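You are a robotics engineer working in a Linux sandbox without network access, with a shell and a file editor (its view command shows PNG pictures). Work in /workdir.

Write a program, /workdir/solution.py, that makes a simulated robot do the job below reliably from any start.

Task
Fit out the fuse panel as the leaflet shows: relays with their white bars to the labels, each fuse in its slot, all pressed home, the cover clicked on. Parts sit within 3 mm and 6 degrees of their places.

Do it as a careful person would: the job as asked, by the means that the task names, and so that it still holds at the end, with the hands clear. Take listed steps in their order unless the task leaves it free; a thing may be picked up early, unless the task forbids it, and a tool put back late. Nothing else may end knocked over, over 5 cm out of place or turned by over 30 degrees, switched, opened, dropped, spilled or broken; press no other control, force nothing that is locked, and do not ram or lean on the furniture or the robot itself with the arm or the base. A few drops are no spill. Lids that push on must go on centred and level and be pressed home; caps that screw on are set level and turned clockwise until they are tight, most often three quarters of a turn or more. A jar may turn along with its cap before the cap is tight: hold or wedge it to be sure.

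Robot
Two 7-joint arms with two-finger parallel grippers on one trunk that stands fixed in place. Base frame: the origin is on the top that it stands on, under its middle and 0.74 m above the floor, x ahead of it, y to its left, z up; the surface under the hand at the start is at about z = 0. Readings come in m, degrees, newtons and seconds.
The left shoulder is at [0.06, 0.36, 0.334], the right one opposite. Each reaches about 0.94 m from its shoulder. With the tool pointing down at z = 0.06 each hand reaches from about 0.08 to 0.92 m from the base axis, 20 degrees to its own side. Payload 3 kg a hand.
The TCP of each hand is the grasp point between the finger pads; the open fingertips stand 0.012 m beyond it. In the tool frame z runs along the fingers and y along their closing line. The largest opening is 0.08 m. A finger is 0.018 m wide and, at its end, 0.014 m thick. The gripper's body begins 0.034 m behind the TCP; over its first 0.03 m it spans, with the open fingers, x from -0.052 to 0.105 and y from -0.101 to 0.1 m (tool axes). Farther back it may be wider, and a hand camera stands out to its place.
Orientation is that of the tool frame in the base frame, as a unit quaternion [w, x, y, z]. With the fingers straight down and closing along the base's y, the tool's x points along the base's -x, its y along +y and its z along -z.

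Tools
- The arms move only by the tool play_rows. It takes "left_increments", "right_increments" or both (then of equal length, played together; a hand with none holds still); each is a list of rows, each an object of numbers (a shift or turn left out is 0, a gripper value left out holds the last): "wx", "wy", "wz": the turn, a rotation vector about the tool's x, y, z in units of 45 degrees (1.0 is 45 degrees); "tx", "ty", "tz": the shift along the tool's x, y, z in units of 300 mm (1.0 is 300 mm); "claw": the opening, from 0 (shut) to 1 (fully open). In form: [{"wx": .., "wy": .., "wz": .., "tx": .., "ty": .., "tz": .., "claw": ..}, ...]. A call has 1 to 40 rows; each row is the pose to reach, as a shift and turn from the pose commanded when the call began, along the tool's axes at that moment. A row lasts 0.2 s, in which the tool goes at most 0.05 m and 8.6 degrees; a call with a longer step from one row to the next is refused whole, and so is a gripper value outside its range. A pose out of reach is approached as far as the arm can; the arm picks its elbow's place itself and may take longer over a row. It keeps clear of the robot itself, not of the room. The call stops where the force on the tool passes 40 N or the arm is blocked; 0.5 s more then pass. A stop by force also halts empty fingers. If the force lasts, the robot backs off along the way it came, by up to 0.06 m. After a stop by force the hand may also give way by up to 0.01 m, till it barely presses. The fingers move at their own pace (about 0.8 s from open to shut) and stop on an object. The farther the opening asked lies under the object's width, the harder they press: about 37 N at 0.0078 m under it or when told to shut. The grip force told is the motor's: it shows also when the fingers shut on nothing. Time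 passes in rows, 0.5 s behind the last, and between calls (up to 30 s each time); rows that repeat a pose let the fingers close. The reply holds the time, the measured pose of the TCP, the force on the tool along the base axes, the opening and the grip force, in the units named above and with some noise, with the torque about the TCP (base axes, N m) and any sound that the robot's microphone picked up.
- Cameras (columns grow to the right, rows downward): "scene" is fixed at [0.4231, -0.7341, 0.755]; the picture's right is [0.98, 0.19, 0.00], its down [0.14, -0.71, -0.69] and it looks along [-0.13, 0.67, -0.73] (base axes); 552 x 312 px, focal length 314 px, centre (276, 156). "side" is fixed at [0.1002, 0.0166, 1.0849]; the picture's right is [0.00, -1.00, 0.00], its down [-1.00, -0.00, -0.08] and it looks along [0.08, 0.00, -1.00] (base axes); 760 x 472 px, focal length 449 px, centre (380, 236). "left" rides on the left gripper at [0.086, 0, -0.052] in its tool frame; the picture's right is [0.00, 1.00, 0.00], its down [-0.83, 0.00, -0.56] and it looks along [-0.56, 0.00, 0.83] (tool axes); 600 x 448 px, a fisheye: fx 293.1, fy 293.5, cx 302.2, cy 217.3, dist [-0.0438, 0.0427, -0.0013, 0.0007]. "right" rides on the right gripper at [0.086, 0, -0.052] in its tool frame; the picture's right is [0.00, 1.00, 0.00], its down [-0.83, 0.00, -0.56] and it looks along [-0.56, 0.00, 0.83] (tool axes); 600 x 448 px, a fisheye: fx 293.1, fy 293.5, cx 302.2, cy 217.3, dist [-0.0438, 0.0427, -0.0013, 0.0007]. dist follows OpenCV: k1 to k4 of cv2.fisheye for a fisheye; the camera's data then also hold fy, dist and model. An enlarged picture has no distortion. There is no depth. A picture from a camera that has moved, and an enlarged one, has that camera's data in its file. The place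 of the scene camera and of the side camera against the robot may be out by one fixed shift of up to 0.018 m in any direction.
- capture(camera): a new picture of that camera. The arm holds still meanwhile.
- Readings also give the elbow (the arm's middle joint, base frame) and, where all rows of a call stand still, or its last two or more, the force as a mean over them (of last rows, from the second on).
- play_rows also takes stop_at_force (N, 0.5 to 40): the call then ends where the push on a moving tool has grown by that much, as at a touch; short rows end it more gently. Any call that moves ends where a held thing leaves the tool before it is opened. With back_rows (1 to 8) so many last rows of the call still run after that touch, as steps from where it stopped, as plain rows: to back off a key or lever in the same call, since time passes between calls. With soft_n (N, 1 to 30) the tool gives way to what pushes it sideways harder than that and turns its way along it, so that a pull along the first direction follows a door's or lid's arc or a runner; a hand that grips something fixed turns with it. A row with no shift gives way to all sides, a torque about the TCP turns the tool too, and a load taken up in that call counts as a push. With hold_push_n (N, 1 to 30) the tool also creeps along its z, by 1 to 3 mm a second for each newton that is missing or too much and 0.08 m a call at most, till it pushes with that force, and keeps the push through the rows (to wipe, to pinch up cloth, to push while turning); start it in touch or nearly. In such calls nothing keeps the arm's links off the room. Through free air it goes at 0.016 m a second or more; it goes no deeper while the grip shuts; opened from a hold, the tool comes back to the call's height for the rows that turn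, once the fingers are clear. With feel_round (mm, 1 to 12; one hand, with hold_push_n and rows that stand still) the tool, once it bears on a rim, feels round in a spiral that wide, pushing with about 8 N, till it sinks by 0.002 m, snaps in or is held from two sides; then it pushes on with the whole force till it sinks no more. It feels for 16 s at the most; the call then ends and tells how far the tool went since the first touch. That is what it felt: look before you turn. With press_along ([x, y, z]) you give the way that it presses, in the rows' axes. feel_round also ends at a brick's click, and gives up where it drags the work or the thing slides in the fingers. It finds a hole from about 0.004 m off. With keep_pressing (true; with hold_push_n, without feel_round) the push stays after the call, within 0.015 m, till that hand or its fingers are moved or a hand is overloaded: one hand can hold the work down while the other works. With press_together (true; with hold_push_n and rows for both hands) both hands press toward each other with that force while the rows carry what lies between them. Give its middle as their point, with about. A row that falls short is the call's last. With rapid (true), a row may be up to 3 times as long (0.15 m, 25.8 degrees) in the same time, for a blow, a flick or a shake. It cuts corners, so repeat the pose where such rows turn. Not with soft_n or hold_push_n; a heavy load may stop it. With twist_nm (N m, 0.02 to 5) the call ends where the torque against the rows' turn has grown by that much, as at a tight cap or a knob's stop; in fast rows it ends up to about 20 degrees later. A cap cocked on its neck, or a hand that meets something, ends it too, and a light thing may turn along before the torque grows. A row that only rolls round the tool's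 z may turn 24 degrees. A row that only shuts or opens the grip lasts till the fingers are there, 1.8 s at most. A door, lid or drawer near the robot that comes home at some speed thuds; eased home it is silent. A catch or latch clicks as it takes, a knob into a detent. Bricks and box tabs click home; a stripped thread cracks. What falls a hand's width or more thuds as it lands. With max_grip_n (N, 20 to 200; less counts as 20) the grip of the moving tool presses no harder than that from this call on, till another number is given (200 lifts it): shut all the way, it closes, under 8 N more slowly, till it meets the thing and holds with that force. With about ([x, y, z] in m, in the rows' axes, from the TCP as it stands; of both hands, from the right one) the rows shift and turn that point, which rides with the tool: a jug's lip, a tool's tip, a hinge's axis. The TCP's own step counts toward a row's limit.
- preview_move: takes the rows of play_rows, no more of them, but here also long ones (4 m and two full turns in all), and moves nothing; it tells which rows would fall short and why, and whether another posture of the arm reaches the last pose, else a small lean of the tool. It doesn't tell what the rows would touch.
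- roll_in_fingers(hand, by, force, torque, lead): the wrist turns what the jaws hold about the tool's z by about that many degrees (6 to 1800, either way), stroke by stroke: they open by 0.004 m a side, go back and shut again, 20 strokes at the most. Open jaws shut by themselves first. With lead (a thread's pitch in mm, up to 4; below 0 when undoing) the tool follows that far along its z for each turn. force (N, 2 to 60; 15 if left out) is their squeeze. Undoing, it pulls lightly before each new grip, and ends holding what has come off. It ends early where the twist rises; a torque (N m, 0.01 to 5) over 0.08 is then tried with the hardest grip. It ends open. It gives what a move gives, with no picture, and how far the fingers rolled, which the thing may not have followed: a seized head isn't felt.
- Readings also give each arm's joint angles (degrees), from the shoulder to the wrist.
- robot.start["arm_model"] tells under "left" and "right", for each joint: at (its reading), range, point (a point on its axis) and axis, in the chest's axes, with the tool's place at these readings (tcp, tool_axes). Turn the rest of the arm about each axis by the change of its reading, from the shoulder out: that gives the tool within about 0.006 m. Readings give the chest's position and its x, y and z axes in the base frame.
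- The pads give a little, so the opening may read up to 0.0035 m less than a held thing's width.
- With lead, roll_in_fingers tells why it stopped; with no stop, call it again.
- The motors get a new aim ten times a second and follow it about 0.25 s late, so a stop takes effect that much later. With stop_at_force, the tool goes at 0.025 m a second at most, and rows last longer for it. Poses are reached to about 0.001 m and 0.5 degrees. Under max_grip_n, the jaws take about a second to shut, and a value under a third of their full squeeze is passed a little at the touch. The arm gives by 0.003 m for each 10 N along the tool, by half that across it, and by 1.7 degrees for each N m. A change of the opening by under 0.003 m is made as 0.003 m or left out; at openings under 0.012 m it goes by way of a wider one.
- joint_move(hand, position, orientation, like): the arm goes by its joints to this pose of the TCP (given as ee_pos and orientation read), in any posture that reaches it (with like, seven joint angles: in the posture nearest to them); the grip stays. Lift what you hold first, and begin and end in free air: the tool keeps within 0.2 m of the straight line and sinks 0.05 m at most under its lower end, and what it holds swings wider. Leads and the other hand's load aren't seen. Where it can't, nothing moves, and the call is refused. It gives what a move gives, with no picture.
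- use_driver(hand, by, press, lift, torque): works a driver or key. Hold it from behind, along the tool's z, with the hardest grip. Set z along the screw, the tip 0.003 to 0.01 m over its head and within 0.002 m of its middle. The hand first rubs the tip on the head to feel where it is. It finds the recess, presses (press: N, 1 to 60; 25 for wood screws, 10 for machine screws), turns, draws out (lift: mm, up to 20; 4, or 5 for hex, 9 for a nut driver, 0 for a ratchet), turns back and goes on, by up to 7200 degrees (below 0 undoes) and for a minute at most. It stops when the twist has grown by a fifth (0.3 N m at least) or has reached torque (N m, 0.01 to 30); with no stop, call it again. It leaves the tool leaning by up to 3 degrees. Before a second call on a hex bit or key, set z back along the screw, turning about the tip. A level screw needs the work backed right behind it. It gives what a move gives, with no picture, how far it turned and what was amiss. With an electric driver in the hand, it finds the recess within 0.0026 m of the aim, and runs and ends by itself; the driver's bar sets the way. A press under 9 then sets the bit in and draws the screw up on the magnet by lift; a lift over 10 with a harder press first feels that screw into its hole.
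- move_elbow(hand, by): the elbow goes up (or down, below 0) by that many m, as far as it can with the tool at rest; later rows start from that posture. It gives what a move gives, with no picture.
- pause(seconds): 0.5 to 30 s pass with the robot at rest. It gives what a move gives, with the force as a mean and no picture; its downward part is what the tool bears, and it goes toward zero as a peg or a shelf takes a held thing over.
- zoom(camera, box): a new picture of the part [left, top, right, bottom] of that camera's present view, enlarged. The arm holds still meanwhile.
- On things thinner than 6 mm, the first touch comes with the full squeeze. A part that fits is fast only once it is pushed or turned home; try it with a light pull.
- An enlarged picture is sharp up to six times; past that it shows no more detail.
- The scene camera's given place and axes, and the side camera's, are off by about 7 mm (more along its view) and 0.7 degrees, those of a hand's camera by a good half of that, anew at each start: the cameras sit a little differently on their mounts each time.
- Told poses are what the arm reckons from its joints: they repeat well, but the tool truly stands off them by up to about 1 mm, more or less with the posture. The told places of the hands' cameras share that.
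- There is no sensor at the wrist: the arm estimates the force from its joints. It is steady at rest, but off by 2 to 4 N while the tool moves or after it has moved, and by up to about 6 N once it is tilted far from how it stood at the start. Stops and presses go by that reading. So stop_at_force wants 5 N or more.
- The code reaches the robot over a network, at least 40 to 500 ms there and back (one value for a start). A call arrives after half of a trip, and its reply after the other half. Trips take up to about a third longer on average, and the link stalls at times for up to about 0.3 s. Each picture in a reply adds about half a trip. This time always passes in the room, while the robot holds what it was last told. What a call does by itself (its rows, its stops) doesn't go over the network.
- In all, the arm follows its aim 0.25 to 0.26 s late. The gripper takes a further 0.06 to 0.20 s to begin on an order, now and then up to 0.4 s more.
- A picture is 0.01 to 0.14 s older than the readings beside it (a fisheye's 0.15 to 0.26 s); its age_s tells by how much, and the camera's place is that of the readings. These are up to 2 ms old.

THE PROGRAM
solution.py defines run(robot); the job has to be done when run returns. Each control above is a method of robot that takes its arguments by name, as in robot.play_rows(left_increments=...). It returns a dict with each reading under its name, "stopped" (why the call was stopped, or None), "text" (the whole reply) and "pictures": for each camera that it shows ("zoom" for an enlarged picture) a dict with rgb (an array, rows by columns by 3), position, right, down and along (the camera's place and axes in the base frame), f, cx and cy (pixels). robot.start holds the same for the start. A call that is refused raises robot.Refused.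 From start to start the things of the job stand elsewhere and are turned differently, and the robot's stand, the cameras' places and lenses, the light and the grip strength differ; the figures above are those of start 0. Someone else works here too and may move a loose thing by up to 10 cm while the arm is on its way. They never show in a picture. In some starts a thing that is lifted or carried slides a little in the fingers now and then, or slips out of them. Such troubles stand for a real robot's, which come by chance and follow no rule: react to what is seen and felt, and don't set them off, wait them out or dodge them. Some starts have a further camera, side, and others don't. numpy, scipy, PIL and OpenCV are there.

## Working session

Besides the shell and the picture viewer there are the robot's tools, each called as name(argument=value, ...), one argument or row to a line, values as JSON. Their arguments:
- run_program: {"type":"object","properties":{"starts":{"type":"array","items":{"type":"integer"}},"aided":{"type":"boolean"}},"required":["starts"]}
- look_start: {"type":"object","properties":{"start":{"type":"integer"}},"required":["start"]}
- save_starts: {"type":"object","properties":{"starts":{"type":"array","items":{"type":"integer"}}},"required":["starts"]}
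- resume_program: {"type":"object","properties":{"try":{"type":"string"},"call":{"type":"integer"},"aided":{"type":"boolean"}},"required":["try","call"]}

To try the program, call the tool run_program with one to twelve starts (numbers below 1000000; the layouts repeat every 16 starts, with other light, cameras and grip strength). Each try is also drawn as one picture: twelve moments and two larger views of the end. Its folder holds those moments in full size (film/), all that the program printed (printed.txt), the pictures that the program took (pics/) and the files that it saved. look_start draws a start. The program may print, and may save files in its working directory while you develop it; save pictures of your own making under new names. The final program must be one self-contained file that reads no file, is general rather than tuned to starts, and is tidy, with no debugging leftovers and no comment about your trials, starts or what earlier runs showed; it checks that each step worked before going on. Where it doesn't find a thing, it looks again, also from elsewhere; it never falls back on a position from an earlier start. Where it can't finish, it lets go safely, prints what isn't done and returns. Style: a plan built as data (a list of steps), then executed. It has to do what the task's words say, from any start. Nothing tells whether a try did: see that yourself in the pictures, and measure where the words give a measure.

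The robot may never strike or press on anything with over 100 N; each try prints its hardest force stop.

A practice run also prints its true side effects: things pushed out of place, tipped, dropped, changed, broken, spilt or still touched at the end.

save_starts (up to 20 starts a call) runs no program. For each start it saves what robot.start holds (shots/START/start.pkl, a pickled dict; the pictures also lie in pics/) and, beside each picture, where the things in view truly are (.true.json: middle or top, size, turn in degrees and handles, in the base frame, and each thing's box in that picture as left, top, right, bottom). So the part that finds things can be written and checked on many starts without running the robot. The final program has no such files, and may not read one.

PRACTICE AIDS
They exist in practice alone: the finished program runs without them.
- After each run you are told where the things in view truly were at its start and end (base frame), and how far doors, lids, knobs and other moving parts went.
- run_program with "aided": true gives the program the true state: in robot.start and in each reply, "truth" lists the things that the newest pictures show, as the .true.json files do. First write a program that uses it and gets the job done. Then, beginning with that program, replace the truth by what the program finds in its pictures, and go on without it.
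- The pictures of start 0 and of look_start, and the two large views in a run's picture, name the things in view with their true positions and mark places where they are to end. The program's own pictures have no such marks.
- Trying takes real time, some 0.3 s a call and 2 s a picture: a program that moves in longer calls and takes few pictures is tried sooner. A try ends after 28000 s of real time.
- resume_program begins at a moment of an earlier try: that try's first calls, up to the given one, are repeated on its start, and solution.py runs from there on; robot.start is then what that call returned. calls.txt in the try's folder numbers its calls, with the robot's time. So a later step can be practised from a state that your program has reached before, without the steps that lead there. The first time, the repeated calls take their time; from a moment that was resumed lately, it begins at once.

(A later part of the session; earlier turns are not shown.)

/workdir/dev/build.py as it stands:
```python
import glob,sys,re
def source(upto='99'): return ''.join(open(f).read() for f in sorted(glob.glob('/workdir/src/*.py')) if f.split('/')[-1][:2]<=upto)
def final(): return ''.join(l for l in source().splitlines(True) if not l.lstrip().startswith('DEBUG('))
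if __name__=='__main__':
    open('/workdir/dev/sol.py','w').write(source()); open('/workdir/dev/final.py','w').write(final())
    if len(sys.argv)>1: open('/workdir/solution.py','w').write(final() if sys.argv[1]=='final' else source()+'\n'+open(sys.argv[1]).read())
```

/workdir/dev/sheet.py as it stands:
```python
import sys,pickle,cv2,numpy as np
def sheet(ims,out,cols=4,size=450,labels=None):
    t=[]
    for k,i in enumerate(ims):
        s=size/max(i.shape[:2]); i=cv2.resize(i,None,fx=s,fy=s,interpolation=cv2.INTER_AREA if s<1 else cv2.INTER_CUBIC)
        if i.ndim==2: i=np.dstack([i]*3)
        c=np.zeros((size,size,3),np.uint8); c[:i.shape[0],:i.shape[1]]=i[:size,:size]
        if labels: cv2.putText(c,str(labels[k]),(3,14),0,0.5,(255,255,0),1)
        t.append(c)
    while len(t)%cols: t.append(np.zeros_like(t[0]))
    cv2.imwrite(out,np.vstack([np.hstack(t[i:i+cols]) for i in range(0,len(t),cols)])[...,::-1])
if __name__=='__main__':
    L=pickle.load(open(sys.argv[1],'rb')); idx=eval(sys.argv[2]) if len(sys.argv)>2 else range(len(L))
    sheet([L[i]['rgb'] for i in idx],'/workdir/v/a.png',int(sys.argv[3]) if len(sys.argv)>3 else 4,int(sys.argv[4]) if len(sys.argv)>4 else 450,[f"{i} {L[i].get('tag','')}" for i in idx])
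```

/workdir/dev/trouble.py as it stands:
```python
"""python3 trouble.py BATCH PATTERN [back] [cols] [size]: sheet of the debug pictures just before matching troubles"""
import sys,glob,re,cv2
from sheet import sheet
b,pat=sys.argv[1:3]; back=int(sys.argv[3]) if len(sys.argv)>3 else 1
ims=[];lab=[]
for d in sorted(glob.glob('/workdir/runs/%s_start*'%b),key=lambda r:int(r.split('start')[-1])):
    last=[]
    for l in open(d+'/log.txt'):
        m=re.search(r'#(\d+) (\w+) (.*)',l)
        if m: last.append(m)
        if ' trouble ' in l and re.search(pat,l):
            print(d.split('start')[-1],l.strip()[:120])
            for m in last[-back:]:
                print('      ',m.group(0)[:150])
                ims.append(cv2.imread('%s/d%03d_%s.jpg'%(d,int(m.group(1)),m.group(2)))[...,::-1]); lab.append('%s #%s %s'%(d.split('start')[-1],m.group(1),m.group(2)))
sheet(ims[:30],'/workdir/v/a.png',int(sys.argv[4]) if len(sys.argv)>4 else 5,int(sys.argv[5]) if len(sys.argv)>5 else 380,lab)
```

```bash
cd /workdir && head -24 runs/031_start207/log.txt | cut -c1-200
```

```text
1548.2 c0 step fit the green fuse
1560.6 c6 #0 identify (((0.47, f), (0.34, f), (0.46, f), (0.74, f), (0.74, f), (0.74, f)), (0.568, 0.065, 0.014), 175, 175, green)
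1560.6 c6 restage (the DRA green fuse, left, 5.606, [-0.08 0.04 0.00], None, 0)
1597.7 c9 #1 hover (0.8897, [-0.05 -0.42 -0.36 0.67 0.01 -0.38])
1608.1 c13 drag ([1.40 -0.20 2.40], -0.01056)
1613.9 c14 drag ([1.50 0.20 1.90], [-0.08 0.05 -0.01])
1616.3 c16 #2 identify (((0.02, f), (0.03, f)), (0.502, 0.104, 0.014), 167, 167, None)
1616.3 c16 trouble fit the green fuse: the green fuse isn't seen where it was left
1621.0 c19 #3 identify (((0.88, f)), (0.56, 0.065, 0.004), 175, 175, green)
1621.0 c19 restage (the DRA green fuse, left, 1.443, [-0.04 0.08 0.00], None, 0)
1654.1 c22 #4 hover (0.9207, [0.86 0.00 -0.46 0.38 0.06 0.07])
1663.4 c26 drag ([-0.50 0.60 5.40], -1.815e-05)
1669.2 c27 drag ([0.90 0.30 5.80], [-0.04 0.08 -0.00])
1671.5 c29 #5 identify (((0.91, f)), (0.515, 0.142, 0.004), 169, 169, green)
1671.5 c29 direct (the green fuse, right, 0.4574, 0.1103)
1688.8 c36 #6 hover (0.8805, [-1.08 -0.03 -0.69 -0.34 0.18 0.06])
1696.5 c39 picked (right, 0.0281)
1706.2 c43 #7 in_hand ((0.8648), [0.05 0.29 1.25 -1.04 0.21 0.12])
1712.0 c45   posture (left, (50, -74, -52, 126, -61, 80, -53), (37.9, -59.8, -53.1, 127.6, -46.8, 66.6, -61.8))
1718.9 c49 #8 taker ((0.8824), [1.45 -0.48 -0.84 1.46 -0.02 0.26])
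1723.8 c51 took (0.0281, [0.50 1.20 2.10], [1.30 0.40 -2.30])
1741.8 c60 #9 in_hand ((0.8885), [0.01 -0.86 -0.68 0.17 0.04 0.17])
1741.8 c61 #10 panel (0.9545, [0.76 0.19 0.07 0.17 0.18 -0.05])
1750.5 c64 entry ([0.44 0.14], 0.003487, [0.60 1.00 5.90], None)
```

```bash
cd /workdir && grep -h " trouble " runs/030_start*/log.txt | sed -E 's/^.* trouble [^:]*: //; s/(blue|green|yellow|red|orange|grey|brown) //; s/(left|right) //' | sort | uniq -c | sort -rn; grep -c "refused" runs/030_start*/log.txt | tr '\n' ' '; python3 dev/build.py dev/dbg.py; cp -r src src_032; cd dev; (OMP_NUM_THREADS=1 timeout 560 python3 fake.py "[15,3]" & OMP_NUM_THREADS=1 timeout 560 python3 fake.py "[0,10]"; wait) 2>&1 | cut -c1-400
```

```text
     19 the fuse isn't seen where it was left
     13 the relay isn't where it was
      4 the fuse is not in the hand
      1 the relay is not in the hand
      1 the fuse sits badly in the hand
      1 the fuse isn't where it was
runs/030_start205/log.txt:2 runs/030_start206/log.txt:7 runs/030_start207/log.txt:0 runs/030_start208/log.txt:3 runs/030_start209/log.txt:3 runs/030_start210/log.txt:2 runs/030_start211/log.txt:12 runs/030_start212/log.txt:0 runs/030_start213/log.txt:0 runs/030_start214/log.txt:0 runs/030_start215/log.txt:13 runs/030_start216/log.txt:37 0 brorR0.6 grerL0.7 grerR1.1 grefR0.6 blufR0.4 yelfR0.4 orafR0.3 RredfR0.5 redfR0.6 RyelfL0.5 yelfR0.6 RgrefL1.5 grefL0.7 blufL0.9 coveL0.8@0 | calls 406 jm 133 short 0 56s
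15 RDRArL2.5(14cm,vs7.4) RDRAgL0.3(2cm,vs99.0) RbrorL1.2 brorR0.8 grerR0.6 grerR0.6 grefR0.9 RblufL0.4 blufR0.8 yelfR1.1 orafR0.3 redfR1.6 RyelfL1.0 yelfR0.7 RgrefR0.3 grefR0.6 RblufL0.2 blufR0.8 coveR1.3@45 | calls 489 jm 185 short 0 147s
10 RbrorL1.4 brorR1.0 grerR0.4 RblufL0.2 RDRAgL3.6(5cm,vs5.9) RgrerL1.4 grerR0.8 grefR2.2 PINCH[-1.  0. -0.] blufR1.3 PINCH[-1.  0. -0.] RyelfL0.8 yelfR1.2 PINCH[-1.  0. -0.] orafR1.3 PINCH[-1.  0.  0.] redfR1.7 yelfR0.3 RgrefR0.2 grefR0.6 blufR0.9 coveR1.4@45 | calls 493 jm 197 short 0 104s
3 brorR0.7 grerR0.3 grerR0.6 grefR0.8 blufR0.9 yelfR0.3 orafR0.3 redfR0.3 yelfR0.3 grefR0.5 blufR1.0 coveR0.7@30 | calls 388 jm 144 short 0 35s
```

run_program(
  starts=[217,218,219,220,221,222,223,224,225,226,227,228],
)

```text
start 217: the program ran to its end; ended at 1184 s after 615 calls; force stops 0; side effects: none; picture: runs/032_start217/film.png
truly, at the start (base frame, m): blue fuse middle [0.404, -0.074, 0.004], turned 87.0 degrees; green fuse middle [0.44, -0.148, 0.004], turned 75.0 degrees; yellow fuse middle [0.23, -0.076, 0.004], turned -174.0 degrees; red fuse middle [0.088, 0.151, 0.004], turned -143.0 degrees; orange fuse middle [0.171, 0.219, 0.004], turned 179.0 degrees; yellow fuse middle [0.204, 0.114, 0.004], turned 113.0 degrees; blue fuse middle [0.204, -0.014, 0.004], turned -120.0 degrees; green fuse middle [0.188, -0.236, 0.004], turned -127.0 degrees; grey relay middle [0.514, 0.079, 0.014], turned -97.0 degrees; grey relay middle [0.189, -0.18, 0.014], turned 142.0 degrees; brown relay middle [0.185, 0.048, 0.014], turned -101.0 degrees; clear fuse panel cover middle [0.334, -0.441, 0.03], turned 21.0 degrees; fuse panel leaflet middle [0.632, -0.192, 0.133], turned -83.0 degrees; wooden fuse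 holder middle [0.335, 0.08, 0.009], turned -90.0 degrees
truly, at the end (base frame, m): blue fuse middle [0.288, -0.09, 0.038], turned -90.0 degrees; green fuse middle [0.288, -0.251, 0.038], turned -90.0 degrees; yellow fuse middle [0.288, -0.205, 0.038], turned -90.0 degrees; red fuse middle [0.288, -0.158, 0.038], turned -90.0 degrees; orange fuse middle [0.288, -0.182, 0.039], turned -90.0 degrees; yellow fuse middle [0.288, -0.136, 0.038], turned -90.0 degrees; blue fuse middle [0.288, -0.228, 0.038], turned -90.0 degrees; green fuse middle [0.288, -0.113, 0.038], turned -90.0 degrees; grey relay middle [0.341, -0.17, 0.042], turned -90.0 degrees; grey relay middle [0.341, -0.11, 0.042], turned -90.0 degrees; brown relay middle [0.341, -0.23, 0.042], turned -90.0 degrees; clear fuse panel cover middle [0.31, -0.17, 0.055], turned 90.0 degrees; new paper filter middle [0.285, 0.8, 0.028], turned -90.0 degrees
The panel is fitted out and closed.
real 2137

start 218: the program ran to its end; ended at 1487 s after 877 calls; force stops 0; side effects: none; picture: runs/032_start218/film.png
truly, at the start (base frame, m): blue fuse middle [0.105, -0.169, 0.004], turned 81.0 degrees; green fuse middle [0.347, 0.116, 0.004], turned -177.0 degrees; yellow fuse middle [0.182, -0.187, 0.004], turned 128.0 degrees; red fuse middle [0.092, 0.102, 0.004], turned -156.0 degrees; orange fuse middle [0.525, 0.091, 0.004], turned 114.0 degrees; yellow fuse middle [0.43, -0.171, 0.004], turned -34.0 degrees; blue fuse middle [0.141, -0.107, 0.004], turned -57.0 degrees; green fuse middle [0.451, -0.328, 0.004], turned 5.0 degrees; grey relay middle [0.08, -0.226, 0.014], turned -41.0 degrees; grey relay middle [0.449, 0.0, 0.014], turned 107.0 degrees; brown relay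 middle [0.399, 0.013, 0.014], turned -96.0 degrees; clear fuse panel cover middle [0.202, -0.605, 0.03], turned -58.0 degrees; fuse panel leaflet middle [0.605, -0.194, 0.133], turned -96.0 degrees; wooden fuse holder middle [0.285, -0.02, 0.009], turned -90.0 degrees
truly, at the end (base frame, m): blue fuse middle [0.238, -0.328, 0.038], turned 90.0 degrees; green fuse middle [0.238, -0.213, 0.038], turned 90.0 degrees; yellow fuse middle [0.238, -0.305, 0.038], turned -90.0 degrees; red fuse middle [0.238, -0.259, 0.038], turned -90.0 degrees; orange fuse middle [0.238, -0.282, 0.038], turned 90.0 degrees; yellow fuse middle [0.238, -0.236, 0.038], turned -90.0 degrees; blue fuse middle [0.238, -0.19, 0.038], turned -90.0 degrees; green fuse middle [0.238, -0.351, 0.038], turned 90.0 degrees; grey relay middle [0.291, -0.21, 0.042], turned -90.0 degrees; grey relay middle [0.291, -0.27, 0.042], turned -90.0 degrees; brown relay middle [0.291, -0.33, 0.042], turned -90.0 degrees; clear fuse panel cover middle [0.26, -0.27, 0.055], turned 90.0 degrees; new paper filter middle [0.235, 0.7, 0.028], turned -90.0 degrees; yellow foam sleeve middle [0.225, 0.805, 0.026], turned -90.0 degrees
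fit the green fuse: the green fuse isn't seen in its slot
The panel is fitted out and closed.
real 2611

start 219: the program ran to its end; ended at 1271 s after 600 calls; force stops 0; side effects: none; picture: runs/032_start219/film.png
truly, at the start (base frame, m): blue fuse middle [0.182, -0.245, 0.004], turned 150.0 degrees; green fuse middle [0.448, -0.175, 0.004], turned -77.0 degrees; yellow fuse middle [0.226, 0.129, 0.004], turned 111.0 degrees; red fuse middle [0.196, -0.135, 0.004], turned -7.0 degrees; orange fuse middle [0.498, -0.075, 0.004], turned -159.0 degrees; yellow fuse middle [0.3, 0.148, 0.004], turned -48.0 degrees; blue fuse middle [0.058, -0.116, 0.004], turned 169.0 degrees; green fuse middle [0.387, 0.114, 0.004], turned 136.0 degrees; grey relay middle [0.165, 0.123, 0.014], turned 157.0 degrees; grey relay middle [0.2, 0.063, 0.014], turned 53.0 degrees; brown relay middle [0.49, -0.249, 0.014], turned -134.0 degrees; clear fuse panel cover middle [0.347, -0.486, 0.03], turned -17.0 degrees; fuse panel leaflet middle [0.651, -0.177, 0.133], turned -95.0 degrees; wooden fuse holder middle [0.335, -0.02, 0.009], turned -90.0 degrees
truly, at the end (base frame, m): blue fuse middle [0.288, -0.328, 0.039], turned -90.0 degrees; green fuse middle [0.288, -0.212, 0.038], turned -90.0 degrees; yellow fuse middle [0.288, -0.304, 0.038], turned -90.0 degrees; red fuse middle [0.288, -0.259, 0.038], turned -90.0 degrees; orange fuse middle [0.288, -0.281, 0.039], turned -90.0 degrees; yellow fuse middle [0.288, -0.235, 0.038], turned -90.0 degrees; blue fuse middle [0.288, -0.19, 0.038], turned -90.0 degrees; green fuse middle [0.288, -0.35, 0.039], turned -90.0 degrees; grey relay middle [0.341, -0.27, 0.043], turned -90.0 degrees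; grey relay middle [0.341, -0.21, 0.042], turned -90.0 degrees; brown relay middle [0.341, -0.33, 0.042], turned -90.0 degrees; clear fuse panel cover middle [0.31, -0.27, 0.055], turned 90.0 degrees; yellow foam sleeve middle [0.275, 0.805, 0.026], turned -90.0 degrees; new paper filter middle [0.285, 0.7, 0.028], turned -90.0 degrees
The panel is fitted out and closed.
real 2242

start 220: the program ran to its end; ended at 1797 s after 930 calls; force stops 0; side effects: none; picture: runs/032_start220/film.png
truly, at the start (base frame, m): blue fuse middle [0.284, 0.042, 0.004], turned -5.0 degrees; green fuse middle [0.181, -0.311, 0.004], turned -119.0 degrees; yellow fuse middle [0.45, 0.018, 0.004], turned 138.0 degrees; red fuse middle [0.349, 0.053, 0.004], turned -85.0 degrees; orange fuse middle [0.203, -0.025, 0.004], turned 164.0 degrees; yellow fuse middle [0.183, -0.404, 0.004], turned -30.0 degrees; blue fuse middle [0.195, -0.222, 0.004], turned 12.0 degrees; green fuse middle [0.373, -0.548, 0.004], turned -23.0 degrees; grey relay middle [0.472, -0.264, 0.014], turned -121.0 degrees; grey relay middle [0.482, -0.122, 0.014], turned 168.0 degrees; brown relay middle [0.471, -0.348, 0.014], turned -114.0 degrees; clear fuse panel cover middle [0.142, -0.559, 0.03], turned 151.0 degrees; fuse panel leaflet middle [0.649, -0.295, 0.133], turned -85.0 degrees; wooden fuse holder middle [0.335, -0.12, 0.009], turned -90.0 degrees; green scrap tray middle [0.32, 0.175, 0.018], turned -90.0 degrees; dirty paper filter middle [0.415, 0.31, 0.028], turned -90.0 degrees
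truly, at the end (base frame, m): blue fuse middle [0.288, -0.427, 0.038], turned -90.0 degrees; green fuse middle [0.288, -0.451, 0.038], turned -90.0 degrees; yellow fuse middle [0.288, -0.404, 0.038], turned -90.0 degrees; red fuse middle [0.288, -0.358, 0.039], turned -90.0 degrees; orange fuse middle [0.288, -0.381, 0.038], turned -90.0 degrees; yellow fuse middle [0.288, -0.336, 0.038], turned -90.0 degrees; blue fuse middle [0.288, -0.289, 0.038], turned -90.0 degrees; green fuse middle [0.288, -0.312, 0.039], turned -90.0 degrees; grey relay middle [0.341, -0.37, 0.042], turned -90.0 degrees; grey relay middle [0.341, -0.31, 0.042], turned -90.0 degrees; brown relay middle [0.341, -0.431, 0.042], turned -90.0 degrees; clear fuse panel cover middle [0.31, -0.37, 0.055], turned 90.0 degrees; yellow foam sleeve middle [0.275, 0.705, 0.026], turned -90.0 degrees
clear the panel's edge: no way for the right arm
clear the panel's edge: no way for the right arm
clear the panel's edge: no way for the right arm
clear the panel's edge: no way for the right arm
clear the panel's edge: no way for the left arm
clear the panel's edge: no way for the right arm
fit the red fuse: the red fuse is not in the right hand
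The panel is fitted out and closed.
real 3185

start 221: the program ran to its end; ended at 1392 s after 686 calls; force stops 0; side effects: none; picture: runs/032_start221/film.png
truly, at the start (base frame, m): blue fuse middle [0.246, -0.032, 0.004], turned -178.0 degrees; green fuse middle [0.485, 0.2, 0.004], turned 17.0 degrees; yellow fuse middle [0.116, 0.193, 0.004], turned -163.0 degrees; red fuse middle [0.468, -0.024, 0.004], turned -51.0 degrees; orange fuse middle [0.189, 0.062, 0.004], turned -86.0 degrees; yellow fuse middle [0.117, 0.025, 0.004], turned -36.0 degrees; blue fuse middle [0.175, 0.129, 0.004], turned 76.0 degrees; green fuse middle [0.44, -0.09, 0.004], turned 95.0 degrees; grey relay middle [0.154, -0.172, 0.014], turned 163.0 degrees; grey relay middle [0.473, 0.052, 0.014], turned 98.0 degrees; brown relay middle [0.171, -0.082, 0.014], turned -106.0 degrees; clear fuse panel cover middle [0.307, -0.454, 0.03], turned 133.0 degrees; fuse panel leaflet middle [0.607, -0.051, 0.133], turned -91.0 degrees; wooden fuse holder middle [0.335, 0.08, 0.009], turned -90.0 degrees; green scrap tray middle [0.32, 0.375, 0.018], turned -90.0 degrees; dirty paper filter middle [0.415, 0.51, 0.028], turned -90.0 degrees
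truly, at the end (base frame, m): blue fuse middle [0.288, -0.09, 0.038], turned -90.0 degrees; green fuse middle [0.288, -0.113, 0.038], turned -90.0 degrees; yellow fuse middle [0.288, -0.136, 0.038], turned -90.0 degrees; red fuse middle [0.288, -0.159, 0.038], turned -90.0 degrees; orange fuse middle [0.288, -0.182, 0.039], turned -90.0 degrees; yellow fuse middle [0.288, -0.205, 0.038], turned -90.0 degrees; blue fuse middle [0.288, -0.228, 0.039], turned -90.0 degrees; green fuse middle [0.288, -0.251, 0.038], turned -90.0 degrees; grey relay middle [0.341, -0.17, 0.042], turned -91.0 degrees; grey relay middle [0.341, -0.11, 0.042], turned -90.0 degrees; brown relay middle [0.341, -0.23, 0.042], turned -90.0 degrees; clear fuse panel cover middle [0.31, -0.17, 0.055], turned -90.0 degrees; new paper filter middle [0.285, 0.8, 0.028], turned -90.0 degrees
fit the grey relay: the grey relay isn't seen where it was left
The panel is fitted out and closed.
real 2460

start 222: the program ran to its end; ended at 1242 s after 620 calls; force stops 0; side effects: none; picture: runs/032_start222/film.png
truly, at the start (base frame, m): blue fuse middle [0.462, -0.179, 0.004], turned 176.0 degrees; green fuse middle [0.119, -0.092, 0.004], turned 133.0 degrees; yellow fuse middle [0.193, 0.141, 0.004], turned -38.0 degrees; red fuse middle [0.476, 0.051, 0.004], turned -54.0 degrees; orange fuse middle [0.408, 0.199, 0.004], turned -129.0 degrees; yellow fuse middle [0.188, -0.008, 0.004], turned -157.0 degrees; blue fuse middle [0.462, -0.079, 0.004], turned -174.0 degrees; green fuse middle [0.189, -0.234, 0.004], turned 19.0 degrees; grey relay middle [0.457, -0.019, 0.014], turned 77.0 degrees; grey relay middle [0.113, 0.191, 0.014], turned 2.0 degrees; brown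 relay middle [0.325, 0.255, 0.014], turned -153.0 degrees; clear fuse panel cover middle [0.405, -0.478, 0.03], turned -178.0 degrees; fuse panel leaflet middle [0.619, -0.177, 0.133], turned -91.0 degrees; wooden fuse holder middle [0.335, 0.08, 0.009], turned -90.0 degrees; green scrap tray middle [0.32, 0.375, 0.018], turned -90.0 degrees
truly, at the end (base frame, m): blue fuse middle [0.288, -0.09, 0.039], turned -90.0 degrees; green fuse middle [0.288, -0.113, 0.039], turned -90.0 degrees; yellow fuse middle [0.288, -0.205, 0.039], turned 90.0 degrees; red fuse middle [0.288, -0.159, 0.039], turned -90.0 degrees; orange fuse middle [0.288, -0.182, 0.038], turned -90.0 degrees; yellow fuse middle [0.288, -0.136, 0.038], turned -90.0 degrees; blue fuse middle [0.288, -0.228, 0.038], turned -90.0 degrees; green fuse middle [0.288, -0.251, 0.038], turned -90.0 degrees; grey relay middle [0.341, -0.17, 0.042], turned -90.0 degrees; grey relay middle [0.341, -0.11, 0.042], turned -90.0 degrees; brown relay middle [0.341, -0.23, 0.042], turned -90.0 degrees; clear fuse panel cover middle [0.31, -0.17, 0.055], turned -90.0 degrees; new paper filter middle [0.285, 0.8, 0.028], turned -90.0 degrees
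fit the yellow fuse: the yellow fuse is not in the right hand
The panel is fitted out and closed.
real 2230

start 223: the program ran to its end; ended at 1226 s after 635 calls; force stops 0; side effects: none; picture: runs/032_start223/film.png
truly, at the start (base frame, m): blue fuse middle [0.53, 0.099, 0.004], turned -84.0 degrees; green fuse middle [0.401, -0.185, 0.004], turned 156.0 degrees; yellow fuse middle [0.196, 0.189, 0.004], turned 42.0 degrees; red fuse middle [0.204, -0.283, 0.004], turned 124.0 degrees; orange fuse middle [0.475, 0.157, 0.004], turned -3.0 degrees; yellow fuse middle [0.215, -0.099, 0.004], turned -61.0 degrees; blue fuse middle [0.435, -0.114, 0.004], turned 176.0 degrees; green fuse middle [0.319, -0.335, 0.004], turned 46.0 degrees; grey relay middle [0.384, -0.042, 0.014], turned -75.0 degrees; grey relay middle [0.2, -0.006, 0.014], turned 113.0 degrees; brown relay middle [0.405, 0.191, 0.014], turned 174.0 degrees; clear fuse panel cover middle [0.218, -0.533, 0.03], turned 22.0 degrees; fuse panel leaflet middle [0.664, -0.139, 0.133], turned -91.0 degrees; wooden fuse holder middle [0.335, 0.08, 0.009], turned -90.0 degrees
truly, at the end (base frame, m): blue fuse middle [0.288, -0.089, 0.038], turned -90.0 degrees; green fuse middle [0.288, -0.112, 0.038], turned -90.0 degrees; yellow fuse middle [0.288, -0.204, 0.038], turned -90.0 degrees; red fuse middle [0.288, -0.158, 0.038], turned -90.0 degrees; orange fuse middle [0.288, -0.181, 0.039], turned -90.0 degrees; yellow fuse middle [0.288, -0.135, 0.039], turned -90.0 degrees; blue fuse middle [0.288, -0.227, 0.038], turned -90.0 degrees; green fuse middle [0.288, -0.251, 0.038], turned -90.0 degrees; grey relay middle [0.341, -0.17, 0.042], turned -90.0 degrees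; grey relay middle [0.341, -0.11, 0.042], turned -90.0 degrees; brown relay middle [0.341, -0.23, 0.042], turned -90.0 degrees; clear fuse panel cover middle [0.31, -0.17, 0.055], turned 90.0 degrees; new paper filter middle [0.285, 0.8, 0.028], turned -90.0 degrees
fit the brown relay: the brown relay is not in the left hand
The panel is fitted out and closed.
real 2321

start 224: the program ran to its end; ended at 1141 s after 563 calls; force stops 0; side effects: none; picture: runs/032_start224/film.png
truly, at the start (base frame, m): blue fuse middle [0.168, -0.083, 0.004], turned 174.0 degrees; green fuse middle [0.199, 0.115, 0.004], turned 119.0 degrees; yellow fuse middle [0.499, 0.202, 0.004], turned -14.0 degrees; red fuse middle [0.158, 0.213, 0.004], turned -62.0 degrees; orange fuse middle [0.458, -0.006, 0.004], turned 40.0 degrees; yellow fuse middle [0.451, 0.263, 0.004], turned -114.0 degrees; blue fuse middle [0.495, 0.14, 0.004], turned 134.0 degrees; green fuse middle [0.4, 0.056, 0.004], turned 0.0 degrees; grey relay middle [0.285, 0.352, 0.014], turned -101.0 degrees; grey relay middle [0.208, -0.145, 0.014], turned 11.0 degrees; brown relay middle [0.212, 0.049, 0.014], turned -169.0 degrees; clear fuse panel cover middle [0.287, -0.35, 0.03], turned 120.0 degrees; fuse panel leaflet middle [0.646, 0.052, 0.133], turned -94.0 degrees; wooden fuse holder middle [0.335, 0.18, 0.009], turned -90.0 degrees; green scrap tray middle [0.32, 0.475, 0.018], turned -90.0 degrees; dirty paper filter middle [0.415, 0.61, 0.028], turned -90.0 degrees
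truly, at the end (base frame, m): blue fuse middle [0.288, 0.01, 0.038], turned -90.0 degrees; green fuse middle [0.288, -0.151, 0.038], turned -90.0 degrees; yellow fuse middle [0.288, -0.105, 0.038], turned -90.0 degrees; red fuse middle [0.288, -0.058, 0.038], turned -90.0 degrees; orange fuse middle [0.288, -0.082, 0.039], turned -90.0 degrees; yellow fuse middle [0.288, -0.036, 0.038], turned -90.0 degrees; blue fuse middle [0.288, -0.127, 0.038], turned -90.0 degrees; green fuse middle [0.288, -0.012, 0.038], turned -90.0 degrees; grey relay middle [0.341, -0.01, 0.042], turned -90.0 degrees; grey relay middle [0.341, -0.07, 0.042], turned -90.0 degrees; brown relay middle [0.341, -0.13, 0.042], turned -90.0 degrees; clear fuse panel cover middle [0.31, -0.07, 0.055], turned 90.0 degrees; red filter cover middle [0.28, 0.62, 0.052], turned -90.0 degrees; blue-band camshaft middle [0.276, -0.858, 0.031], turned -90.0 degrees; red-band camshaft middle [0.204, -0.858, 0.031], turned -90.0 degrees
The panel is fitted out and closed.
real 2021

start 225: the program ran to its end; ended at 1320 s after 626 calls; force stops 0; side effects: none; picture: runs/032_start225/film.png
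truly, at the start (base frame, m): blue fuse middle [0.479, 0.039, 0.004], turned -153.0 degrees; green fuse middle [0.301, 0.327, 0.004], turned 46.0 degrees; yellow fuse middle [0.385, 0.071, 0.004], turned -151.0 degrees; red fuse middle [0.402, 0.341, 0.004], turned -168.0 degrees; orange fuse middle [0.05, 0.192, 0.004], turned -7.0 degrees; yellow fuse middle [0.503, 0.148, 0.004], turned 20.0 degrees; blue fuse middle [0.402, 0.018, 0.004], turned 101.0 degrees; green fuse middle [0.498, 0.278, 0.004], turned 19.0 degrees; grey relay middle [0.429, -0.035, 0.014], turned 173.0 degrees; grey relay middle [0.423, -0.196, 0.014], turned -70.0 degrees; brown relay middle [0.097, 0.026, 0.014], turned 13.0 degrees; clear fuse panel cover middle [0.238, -0.318, 0.03], turned -52.0 degrees; fuse panel leaflet middle [0.644, 0.056, 0.133], turned -90.0 degrees; wooden fuse holder middle [0.335, 0.18, 0.009], turned -90.0 degrees; green scrap tray middle [0.32, 0.475, 0.018], turned -90.0 degrees; dirty paper filter middle [0.415, 0.61, 0.028], turned -90.0 degrees
truly, at the end (base frame, m): blue fuse middle [0.288, -0.127, 0.038], turned -90.0 degrees; green fuse middle [0.288, -0.15, 0.038], turned -90.0 degrees; yellow fuse middle [0.288, -0.105, 0.038], turned -90.0 degrees; red fuse middle [0.288, -0.058, 0.038], turned -90.0 degrees; orange fuse middle [0.288, -0.082, 0.038], turned -90.0 degrees; yellow fuse middle [0.288, -0.035, 0.038], turned -90.0 degrees; blue fuse middle [0.288, 0.011, 0.038], turned -90.0 degrees; green fuse middle [0.288, -0.012, 0.039], turned -90.0 degrees; grey relay middle [0.341, -0.01, 0.042], turned -90.0 degrees; grey relay middle [0.341, -0.07, 0.042], turned -90.0 degrees; brown relay middle [0.341, -0.129, 0.042], turned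 -90.0 degrees; clear fuse panel cover middle [0.31, -0.07, 0.055], turned 90.0 degrees; red filter cover middle [0.28, 0.62, 0.052], turned -90.0 degrees; blue-band camshaft middle [0.276, -0.858, 0.031], turned -90.0 degrees; red-band camshaft middle [0.204, -0.858, 0.031], turned -90.0 degrees
The panel is fitted out and closed.
real 2434

start 226: the program ran to its end; ended at 1088 s after 606 calls; force stops 0; side effects: none; picture: runs/032_start226/film.png
truly, at the start (base frame, m): blue fuse middle [0.342, 0.209, 0.004], turned -171.0 degrees; green fuse middle [0.148, -0.139, 0.004], turned -132.0 degrees; yellow fuse middle [0.331, -0.03, 0.004], turned 105.0 degrees; red fuse middle [0.514, -0.077, 0.004], turned -14.0 degrees; orange fuse middle [0.189, -0.275, 0.004], turned 33.0 degrees; yellow fuse middle [0.393, -0.056, 0.004], turned -162.0 degrees; blue fuse middle [0.474, -0.174, 0.004], turned 48.0 degrees; green fuse middle [0.131, 0.004, 0.004], turned 150.0 degrees; grey relay middle [0.155, -0.206, 0.014], turned -82.0 degrees; grey relay middle [0.489, 0.113, 0.014], turned -151.0 degrees; brown relay middle [0.511, 0.235, 0.014], turned 136.0 degrees; clear fuse panel cover middle [0.295, -0.557, 0.03], turned 36.0 degrees; fuse panel leaflet middle [0.66, -0.116, 0.133], turned -93.0 degrees; wooden fuse holder middle [0.335, 0.08, 0.009], turned -90.0 degrees; green scrap tray middle [0.32, 0.375, 0.018], turned -90.0 degrees; dirty paper filter middle [0.415, 0.51, 0.028], turned -90.0 degrees
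truly, at the end (base frame, m): blue fuse middle [0.288, -0.089, 0.038], turned -90.0 degrees; green fuse middle [0.288, -0.25, 0.038], turned -90.0 degrees; yellow fuse middle [0.288, -0.135, 0.038], turned -90.0 degrees; red fuse middle [0.288, -0.158, 0.039], turned -90.0 degrees; orange fuse middle [0.288, -0.181, 0.038], turned -90.0 degrees; yellow fuse middle [0.288, -0.204, 0.039], turned -90.0 degrees; blue fuse middle [0.288, -0.227, 0.038], turned -90.0 degrees; green fuse middle [0.288, -0.112, 0.038], turned -90.0 degrees; grey relay middle [0.341, -0.11, 0.042], turned -90.0 degrees; grey relay middle [0.341, -0.17, 0.042], turned -90.0 degrees; brown relay middle [0.341, -0.23, 0.042], turned -90.0 degrees; clear fuse panel cover middle [0.31, -0.17, 0.055], turned 90.0 degrees; new paper filter middle [0.285, 0.8, 0.028], turned -90.0 degrees
The panel is fitted out and closed.
real 1986

start 227: the program ran to its end; ended at 1082 s after 538 calls; force stops 0; side effects: none; picture: runs/032_start227/film.png
truly, at the start (base frame, m): blue fuse middle [0.191, -0.047, 0.004], turned -92.0 degrees; green fuse middle [0.44, -0.263, 0.004], turned 15.0 degrees; yellow fuse middle [0.486, -0.047, 0.004], turned -7.0 degrees; red fuse middle [0.307, 0.138, 0.004], turned -100.0 degrees; orange fuse middle [0.5, 0.031, 0.004], turned -179.0 degrees; yellow fuse middle [0.518, -0.156, 0.004], turned -168.0 degrees; blue fuse middle [0.199, -0.139, 0.004], turned 152.0 degrees; green fuse middle [0.452, -0.152, 0.004], turned -160.0 degrees; grey relay middle [0.135, 0.101, 0.014], turned 39.0 degrees; grey relay middle [0.489, 0.103, 0.014], turned 85.0 degrees; brown relay middle [0.44, -0.207, 0.014], turned 162.0 degrees; clear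 fuse panel cover middle [0.35, -0.561, 0.03], turned 118.0 degrees; fuse panel leaflet middle [0.658, -0.268, 0.133], turned -89.0 degrees; green scrap tray middle [0.32, 0.275, 0.018], turned -90.0 degrees; dirty paper filter middle [0.415, 0.41, 0.028], turned -90.0 degrees; wooden fuse holder middle [0.335, -0.02, 0.009], turned -90.0 degrees
truly, at the end (base frame, m): blue fuse middle [0.288, -0.19, 0.038], turned -90.0 degrees; green fuse middle [0.288, -0.351, 0.038], turned -90.0 degrees; yellow fuse middle [0.288, -0.236, 0.038], turned -90.0 degrees; red fuse middle [0.288, -0.259, 0.039], turned -90.0 degrees; orange fuse middle [0.288, -0.281, 0.039], turned -90.0 degrees; yellow fuse middle [0.288, -0.304, 0.039], turned -90.0 degrees; blue fuse middle [0.288, -0.327, 0.039], turned -90.0 degrees; green fuse middle [0.288, -0.212, 0.039], turned -90.0 degrees; grey relay middle [0.341, -0.27, 0.042], turned -90.0 degrees; grey relay middle [0.341, -0.21, 0.042], turned -90.0 degrees; brown relay middle [0.341, -0.33, 0.042], turned -90.0 degrees; clear fuse panel cover middle [0.31, -0.27, 0.055], turned -90.0 degrees; yellow foam sleeve middle [0.275, 0.805, 0.026], turned -90.0 degrees; new paper filter middle [0.285, 0.7, 0.028], turned -90.0 degrees
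The panel is fitted out and closed.
real 1939

start 228: the program ran to its end; ended at 1346 s after 616 calls; force stops 0; side effects: none; picture: runs/032_start228/film.png
truly, at the start (base frame, m): blue fuse middle [0.254, 0.208, 0.004], turned -148.0 degrees; green fuse middle [0.514, 0.164, 0.004], turned -112.0 degrees; yellow fuse middle [0.407, 0.203, 0.004], turned -2.0 degrees; red fuse middle [0.143, -0.078, 0.004], turned 41.0 degrees; orange fuse middle [0.327, 0.228, 0.004], turned -27.0 degrees; yellow fuse middle [0.079, -0.093, 0.004], turned -111.0 degrees; blue fuse middle [0.127, 0.065, 0.004], turned 33.0 degrees; green fuse middle [0.511, -0.041, 0.004], turned -82.0 degrees; grey relay middle [0.178, -0.235, 0.014], turned -24.0 degrees; grey relay middle [0.423, -0.039, 0.014], turned -77.0 degrees; brown relay middle [0.464, -0.115, 0.014], turned 5.0 degrees; clear fuse panel cover middle [0.351, -0.53, 0.03], turned -140.0 degrees; fuse panel leaflet middle [0.649, -0.167, 0.133], turned -92.0 degrees; wooden fuse holder middle [0.335, 0.08, 0.009], turned -90.0 degrees; green scrap tray middle [0.32, 0.375, 0.018], turned -90.0 degrees
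truly, at the end (base frame, m): blue fuse middle [0.288, -0.089, 0.038], turned -90.0 degrees; green fuse middle [0.288, -0.251, 0.038], turned -90.0 degrees; yellow fuse middle [0.288, -0.135, 0.038], turned -90.0 degrees; red fuse middle [0.288, -0.158, 0.039], turned -90.0 degrees; orange fuse middle [0.288, -0.181, 0.038], turned -90.0 degrees; yellow fuse middle [0.288, -0.204, 0.038], turned -90.0 degrees; blue fuse middle [0.288, -0.227, 0.038], turned -90.0 degrees; green fuse middle [0.288, -0.113, 0.038], turned -90.0 degrees; grey relay middle [0.341, -0.109, 0.042], turned -90.0 degrees; grey relay middle [0.341, -0.17, 0.042], turned -90.0 degrees; brown relay middle [0.341, -0.23, 0.043], turned -90.0 degrees; clear fuse panel cover middle [0.31, -0.17, 0.055], turned -90.0 degrees; new paper filter middle [0.285, 0.8, 0.028], turned -90.0 degrees
The panel is fitted out and closed.
real 2349
```

```bash
cd /workdir && diff -rq src src_032; grep -n -B12 -A14 "isn't seen in its slot" runs/032_start218/log.txt | cut -c1-190; echo; grep -n -B6 -A6 "isn't seen where" runs/032_start221/log.txt | cut -c1-190; grep -h tint runs/032_start21[78]/log.txt | cut -c1-200
```

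```text
104- 611.4 c302 refused joint_move was refused: it found no way there; nothing moved
105- 614.1 c304 refused joint_move was refused: it found no way there; nothing moved
106- 615.7 c305 refused joint_move was refused: it found no way there; nothing moved
107- 616.9 c306 refused joint_move was refused: it found no way there; nothing moved
108- 616.9 c306 refused joint_move was refused: it found no way there; nothing moved
109- 618.0 c308 refused joint_move was refused: it found no way there; nothing moved
110- 619.0 c309 refused joint_move was refused: it found no way there; nothing moved
111- 619.9 c310 refused joint_move was refused: it found no way there; nothing moved
112- 623.5 c315 #48 in_hand ((0.8918), [-1.61 0.82 -3.46 -0.08 -1.62 -0.06])
113- 623.5 c316 #49 panel (0.9565, [0.92 -0.54 0.04 -0.13 0.20 0.03])
114- 629.1 c319 entry ([0.38 -0.37], 0.003347, [-1.20 3.50 4.90], None)
115- 633.2 c323 #50 in_slot (0.3032, [0.99 -2.77 3.93 -0.25 0.00 -0.28])
116: 633.2 c323 trouble fit the green fuse: the green fuse isn't seen in its slot
117- 633.2 c324 #51 in_slot (0.1416, [1.98 -2.39 5.07 0.08 0.00 0.05])
118- 643.2 c329 #52 in_slot (0.3333, [-1.61 2.46 3.01 -0.08 -0.02 0.01])
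119- 643.2 c331 #53 identify (((0.93, f)), (0.214, -0.428, 0.004), 135, 135, green)
120- 643.2 c331 restage (the green fuse, right, 0.2263, 0.02697)
121- 656.6 c334 #54 hover (0.9556, [0.52 0.13 -0.05 0.25 0.03 0.06])
122- 662.4 c337 picked (right, 0.0283)
123- 680.6 c347 #55 identify (((0.95, f)), (0.228, -0.023, 0.022), 137, 137, green)
124- 680.6 c347 direct (the green fuse, right, 1.845, 0.6103)
125- 688.6 c351 #56 hover (0.8935, [0.26 0.26 -0.54 -0.61 0.15 -0.19])
126- 693.8 c354 picked (right, 0.0279)
127- 699.4 c359 #57 in_hand ((0.8347), [-0.57 1.08 1.86 -0.24 0.02 -0.02])
128- 708.1 c364 #58 taker ((0.9315), [2.52 -1.68 -4.23 0.07 0.15 -0.21])
129- 711.9 c366 took (0.0081, [0.20 0.70 -1.40], [-3.00 -2.00 2.00])
130- 720.0 c370 refused joint_move was refused: it found no way there; nothing moved

72- 377.3 c181 step fit the grey relay
73- 377.3 c181 restage (the DRA grey relay, left, 3.411, [0.00 0.09 0.00], 5.811, 0)
74- 420.8 c188 #41 hover (0.7297, [-2.13 0.22 -2.76 0.26 -0.21 0.02])
75- 429.6 c192 drag ([1.60 1.20 1.80], -0.01721)
76- 435.1 c193 drag ([-0.40 -0.40 1.50], [-0.00 0.09 -0.02])
77- 437.1 c195 #42 identify (((0.19, r), (0.26, r)), (0.479, 0.133, 0.024), 173, 173, brown)
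78: 437.1 c195 trouble fit the grey relay: the grey relay isn't seen where it was left
79- 437.1 c197 #43 identify (((0.84, r)), (0.497, 0.154, 0.014), 258, 258, grey)
80- 437.1 c197 restage (the green fuse, left, 2.475, 2.411)
81- 450.1 c200 #44 hover (0.9625, [2.42 0.08 0.04 -0.06 0.79 -0.06])
82- 450.1 c201 #45 hover (0.8692, [0.73 0.10 0.37 0.05 0.55 0.22])
83- 457.2 c204 picked (left, 0.0281)
84- 474.9 c213 #46 identify (((0.95, f)), (0.279, 0.083, 0.022), 136, 136, green)
  49.7 c29 tint (left, [0.95 0.95 1.10], [0.95 0.96 1.09], [0.96 0.96 1.07], [0.95 0.96 1.10])
  80.0 c44 tint (right, [0.95 0.95 1.10], [0.95 0.95 1.10], [0.96 0.96 1.08], [0.95 0.95 1.10])
  46.9 c29 tint (left, [1.01 0.95 1.03], [1.01 0.95 1.03], [1.02 0.96 1.02], [1.01 0.95 1.04])
  62.0 c37 tint (right, [0.99 0.96 1.05], [1.00 0.96 1.05])
```

```bash
cd /workdir/dev && python3 trouble.py 032 "isn't seen" 3 3 420 | cut -c1-150
```

```text
218 633.2 c323 trouble fit the green fuse: the green fuse isn't seen in its slot
       #48 in_hand ((0.8918), [-1.61 0.82 -3.46 -0.08 -1.62 -0.06])
       #49 panel (0.9565, [0.92 -0.54 0.04 -0.13 0.20 0.03])
       #50 in_slot (0.3032, [0.99 -2.77 3.93 -0.25 0.00 -0.28])
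221 437.1 c195 trouble fit the grey relay: the grey relay isn't seen where it was left
       #40 in_slot (0.904, [-0.10 1.16 1.20 0.26 -0.17 -0.08])
       #41 hover (0.7297, [-2.13 0.22 -2.76 0.26 -0.21 0.02])
       #42 identify (((0.19, r), (0.26, r)), (0.479, 0.133, 0.024), 173, 173, brown)
```

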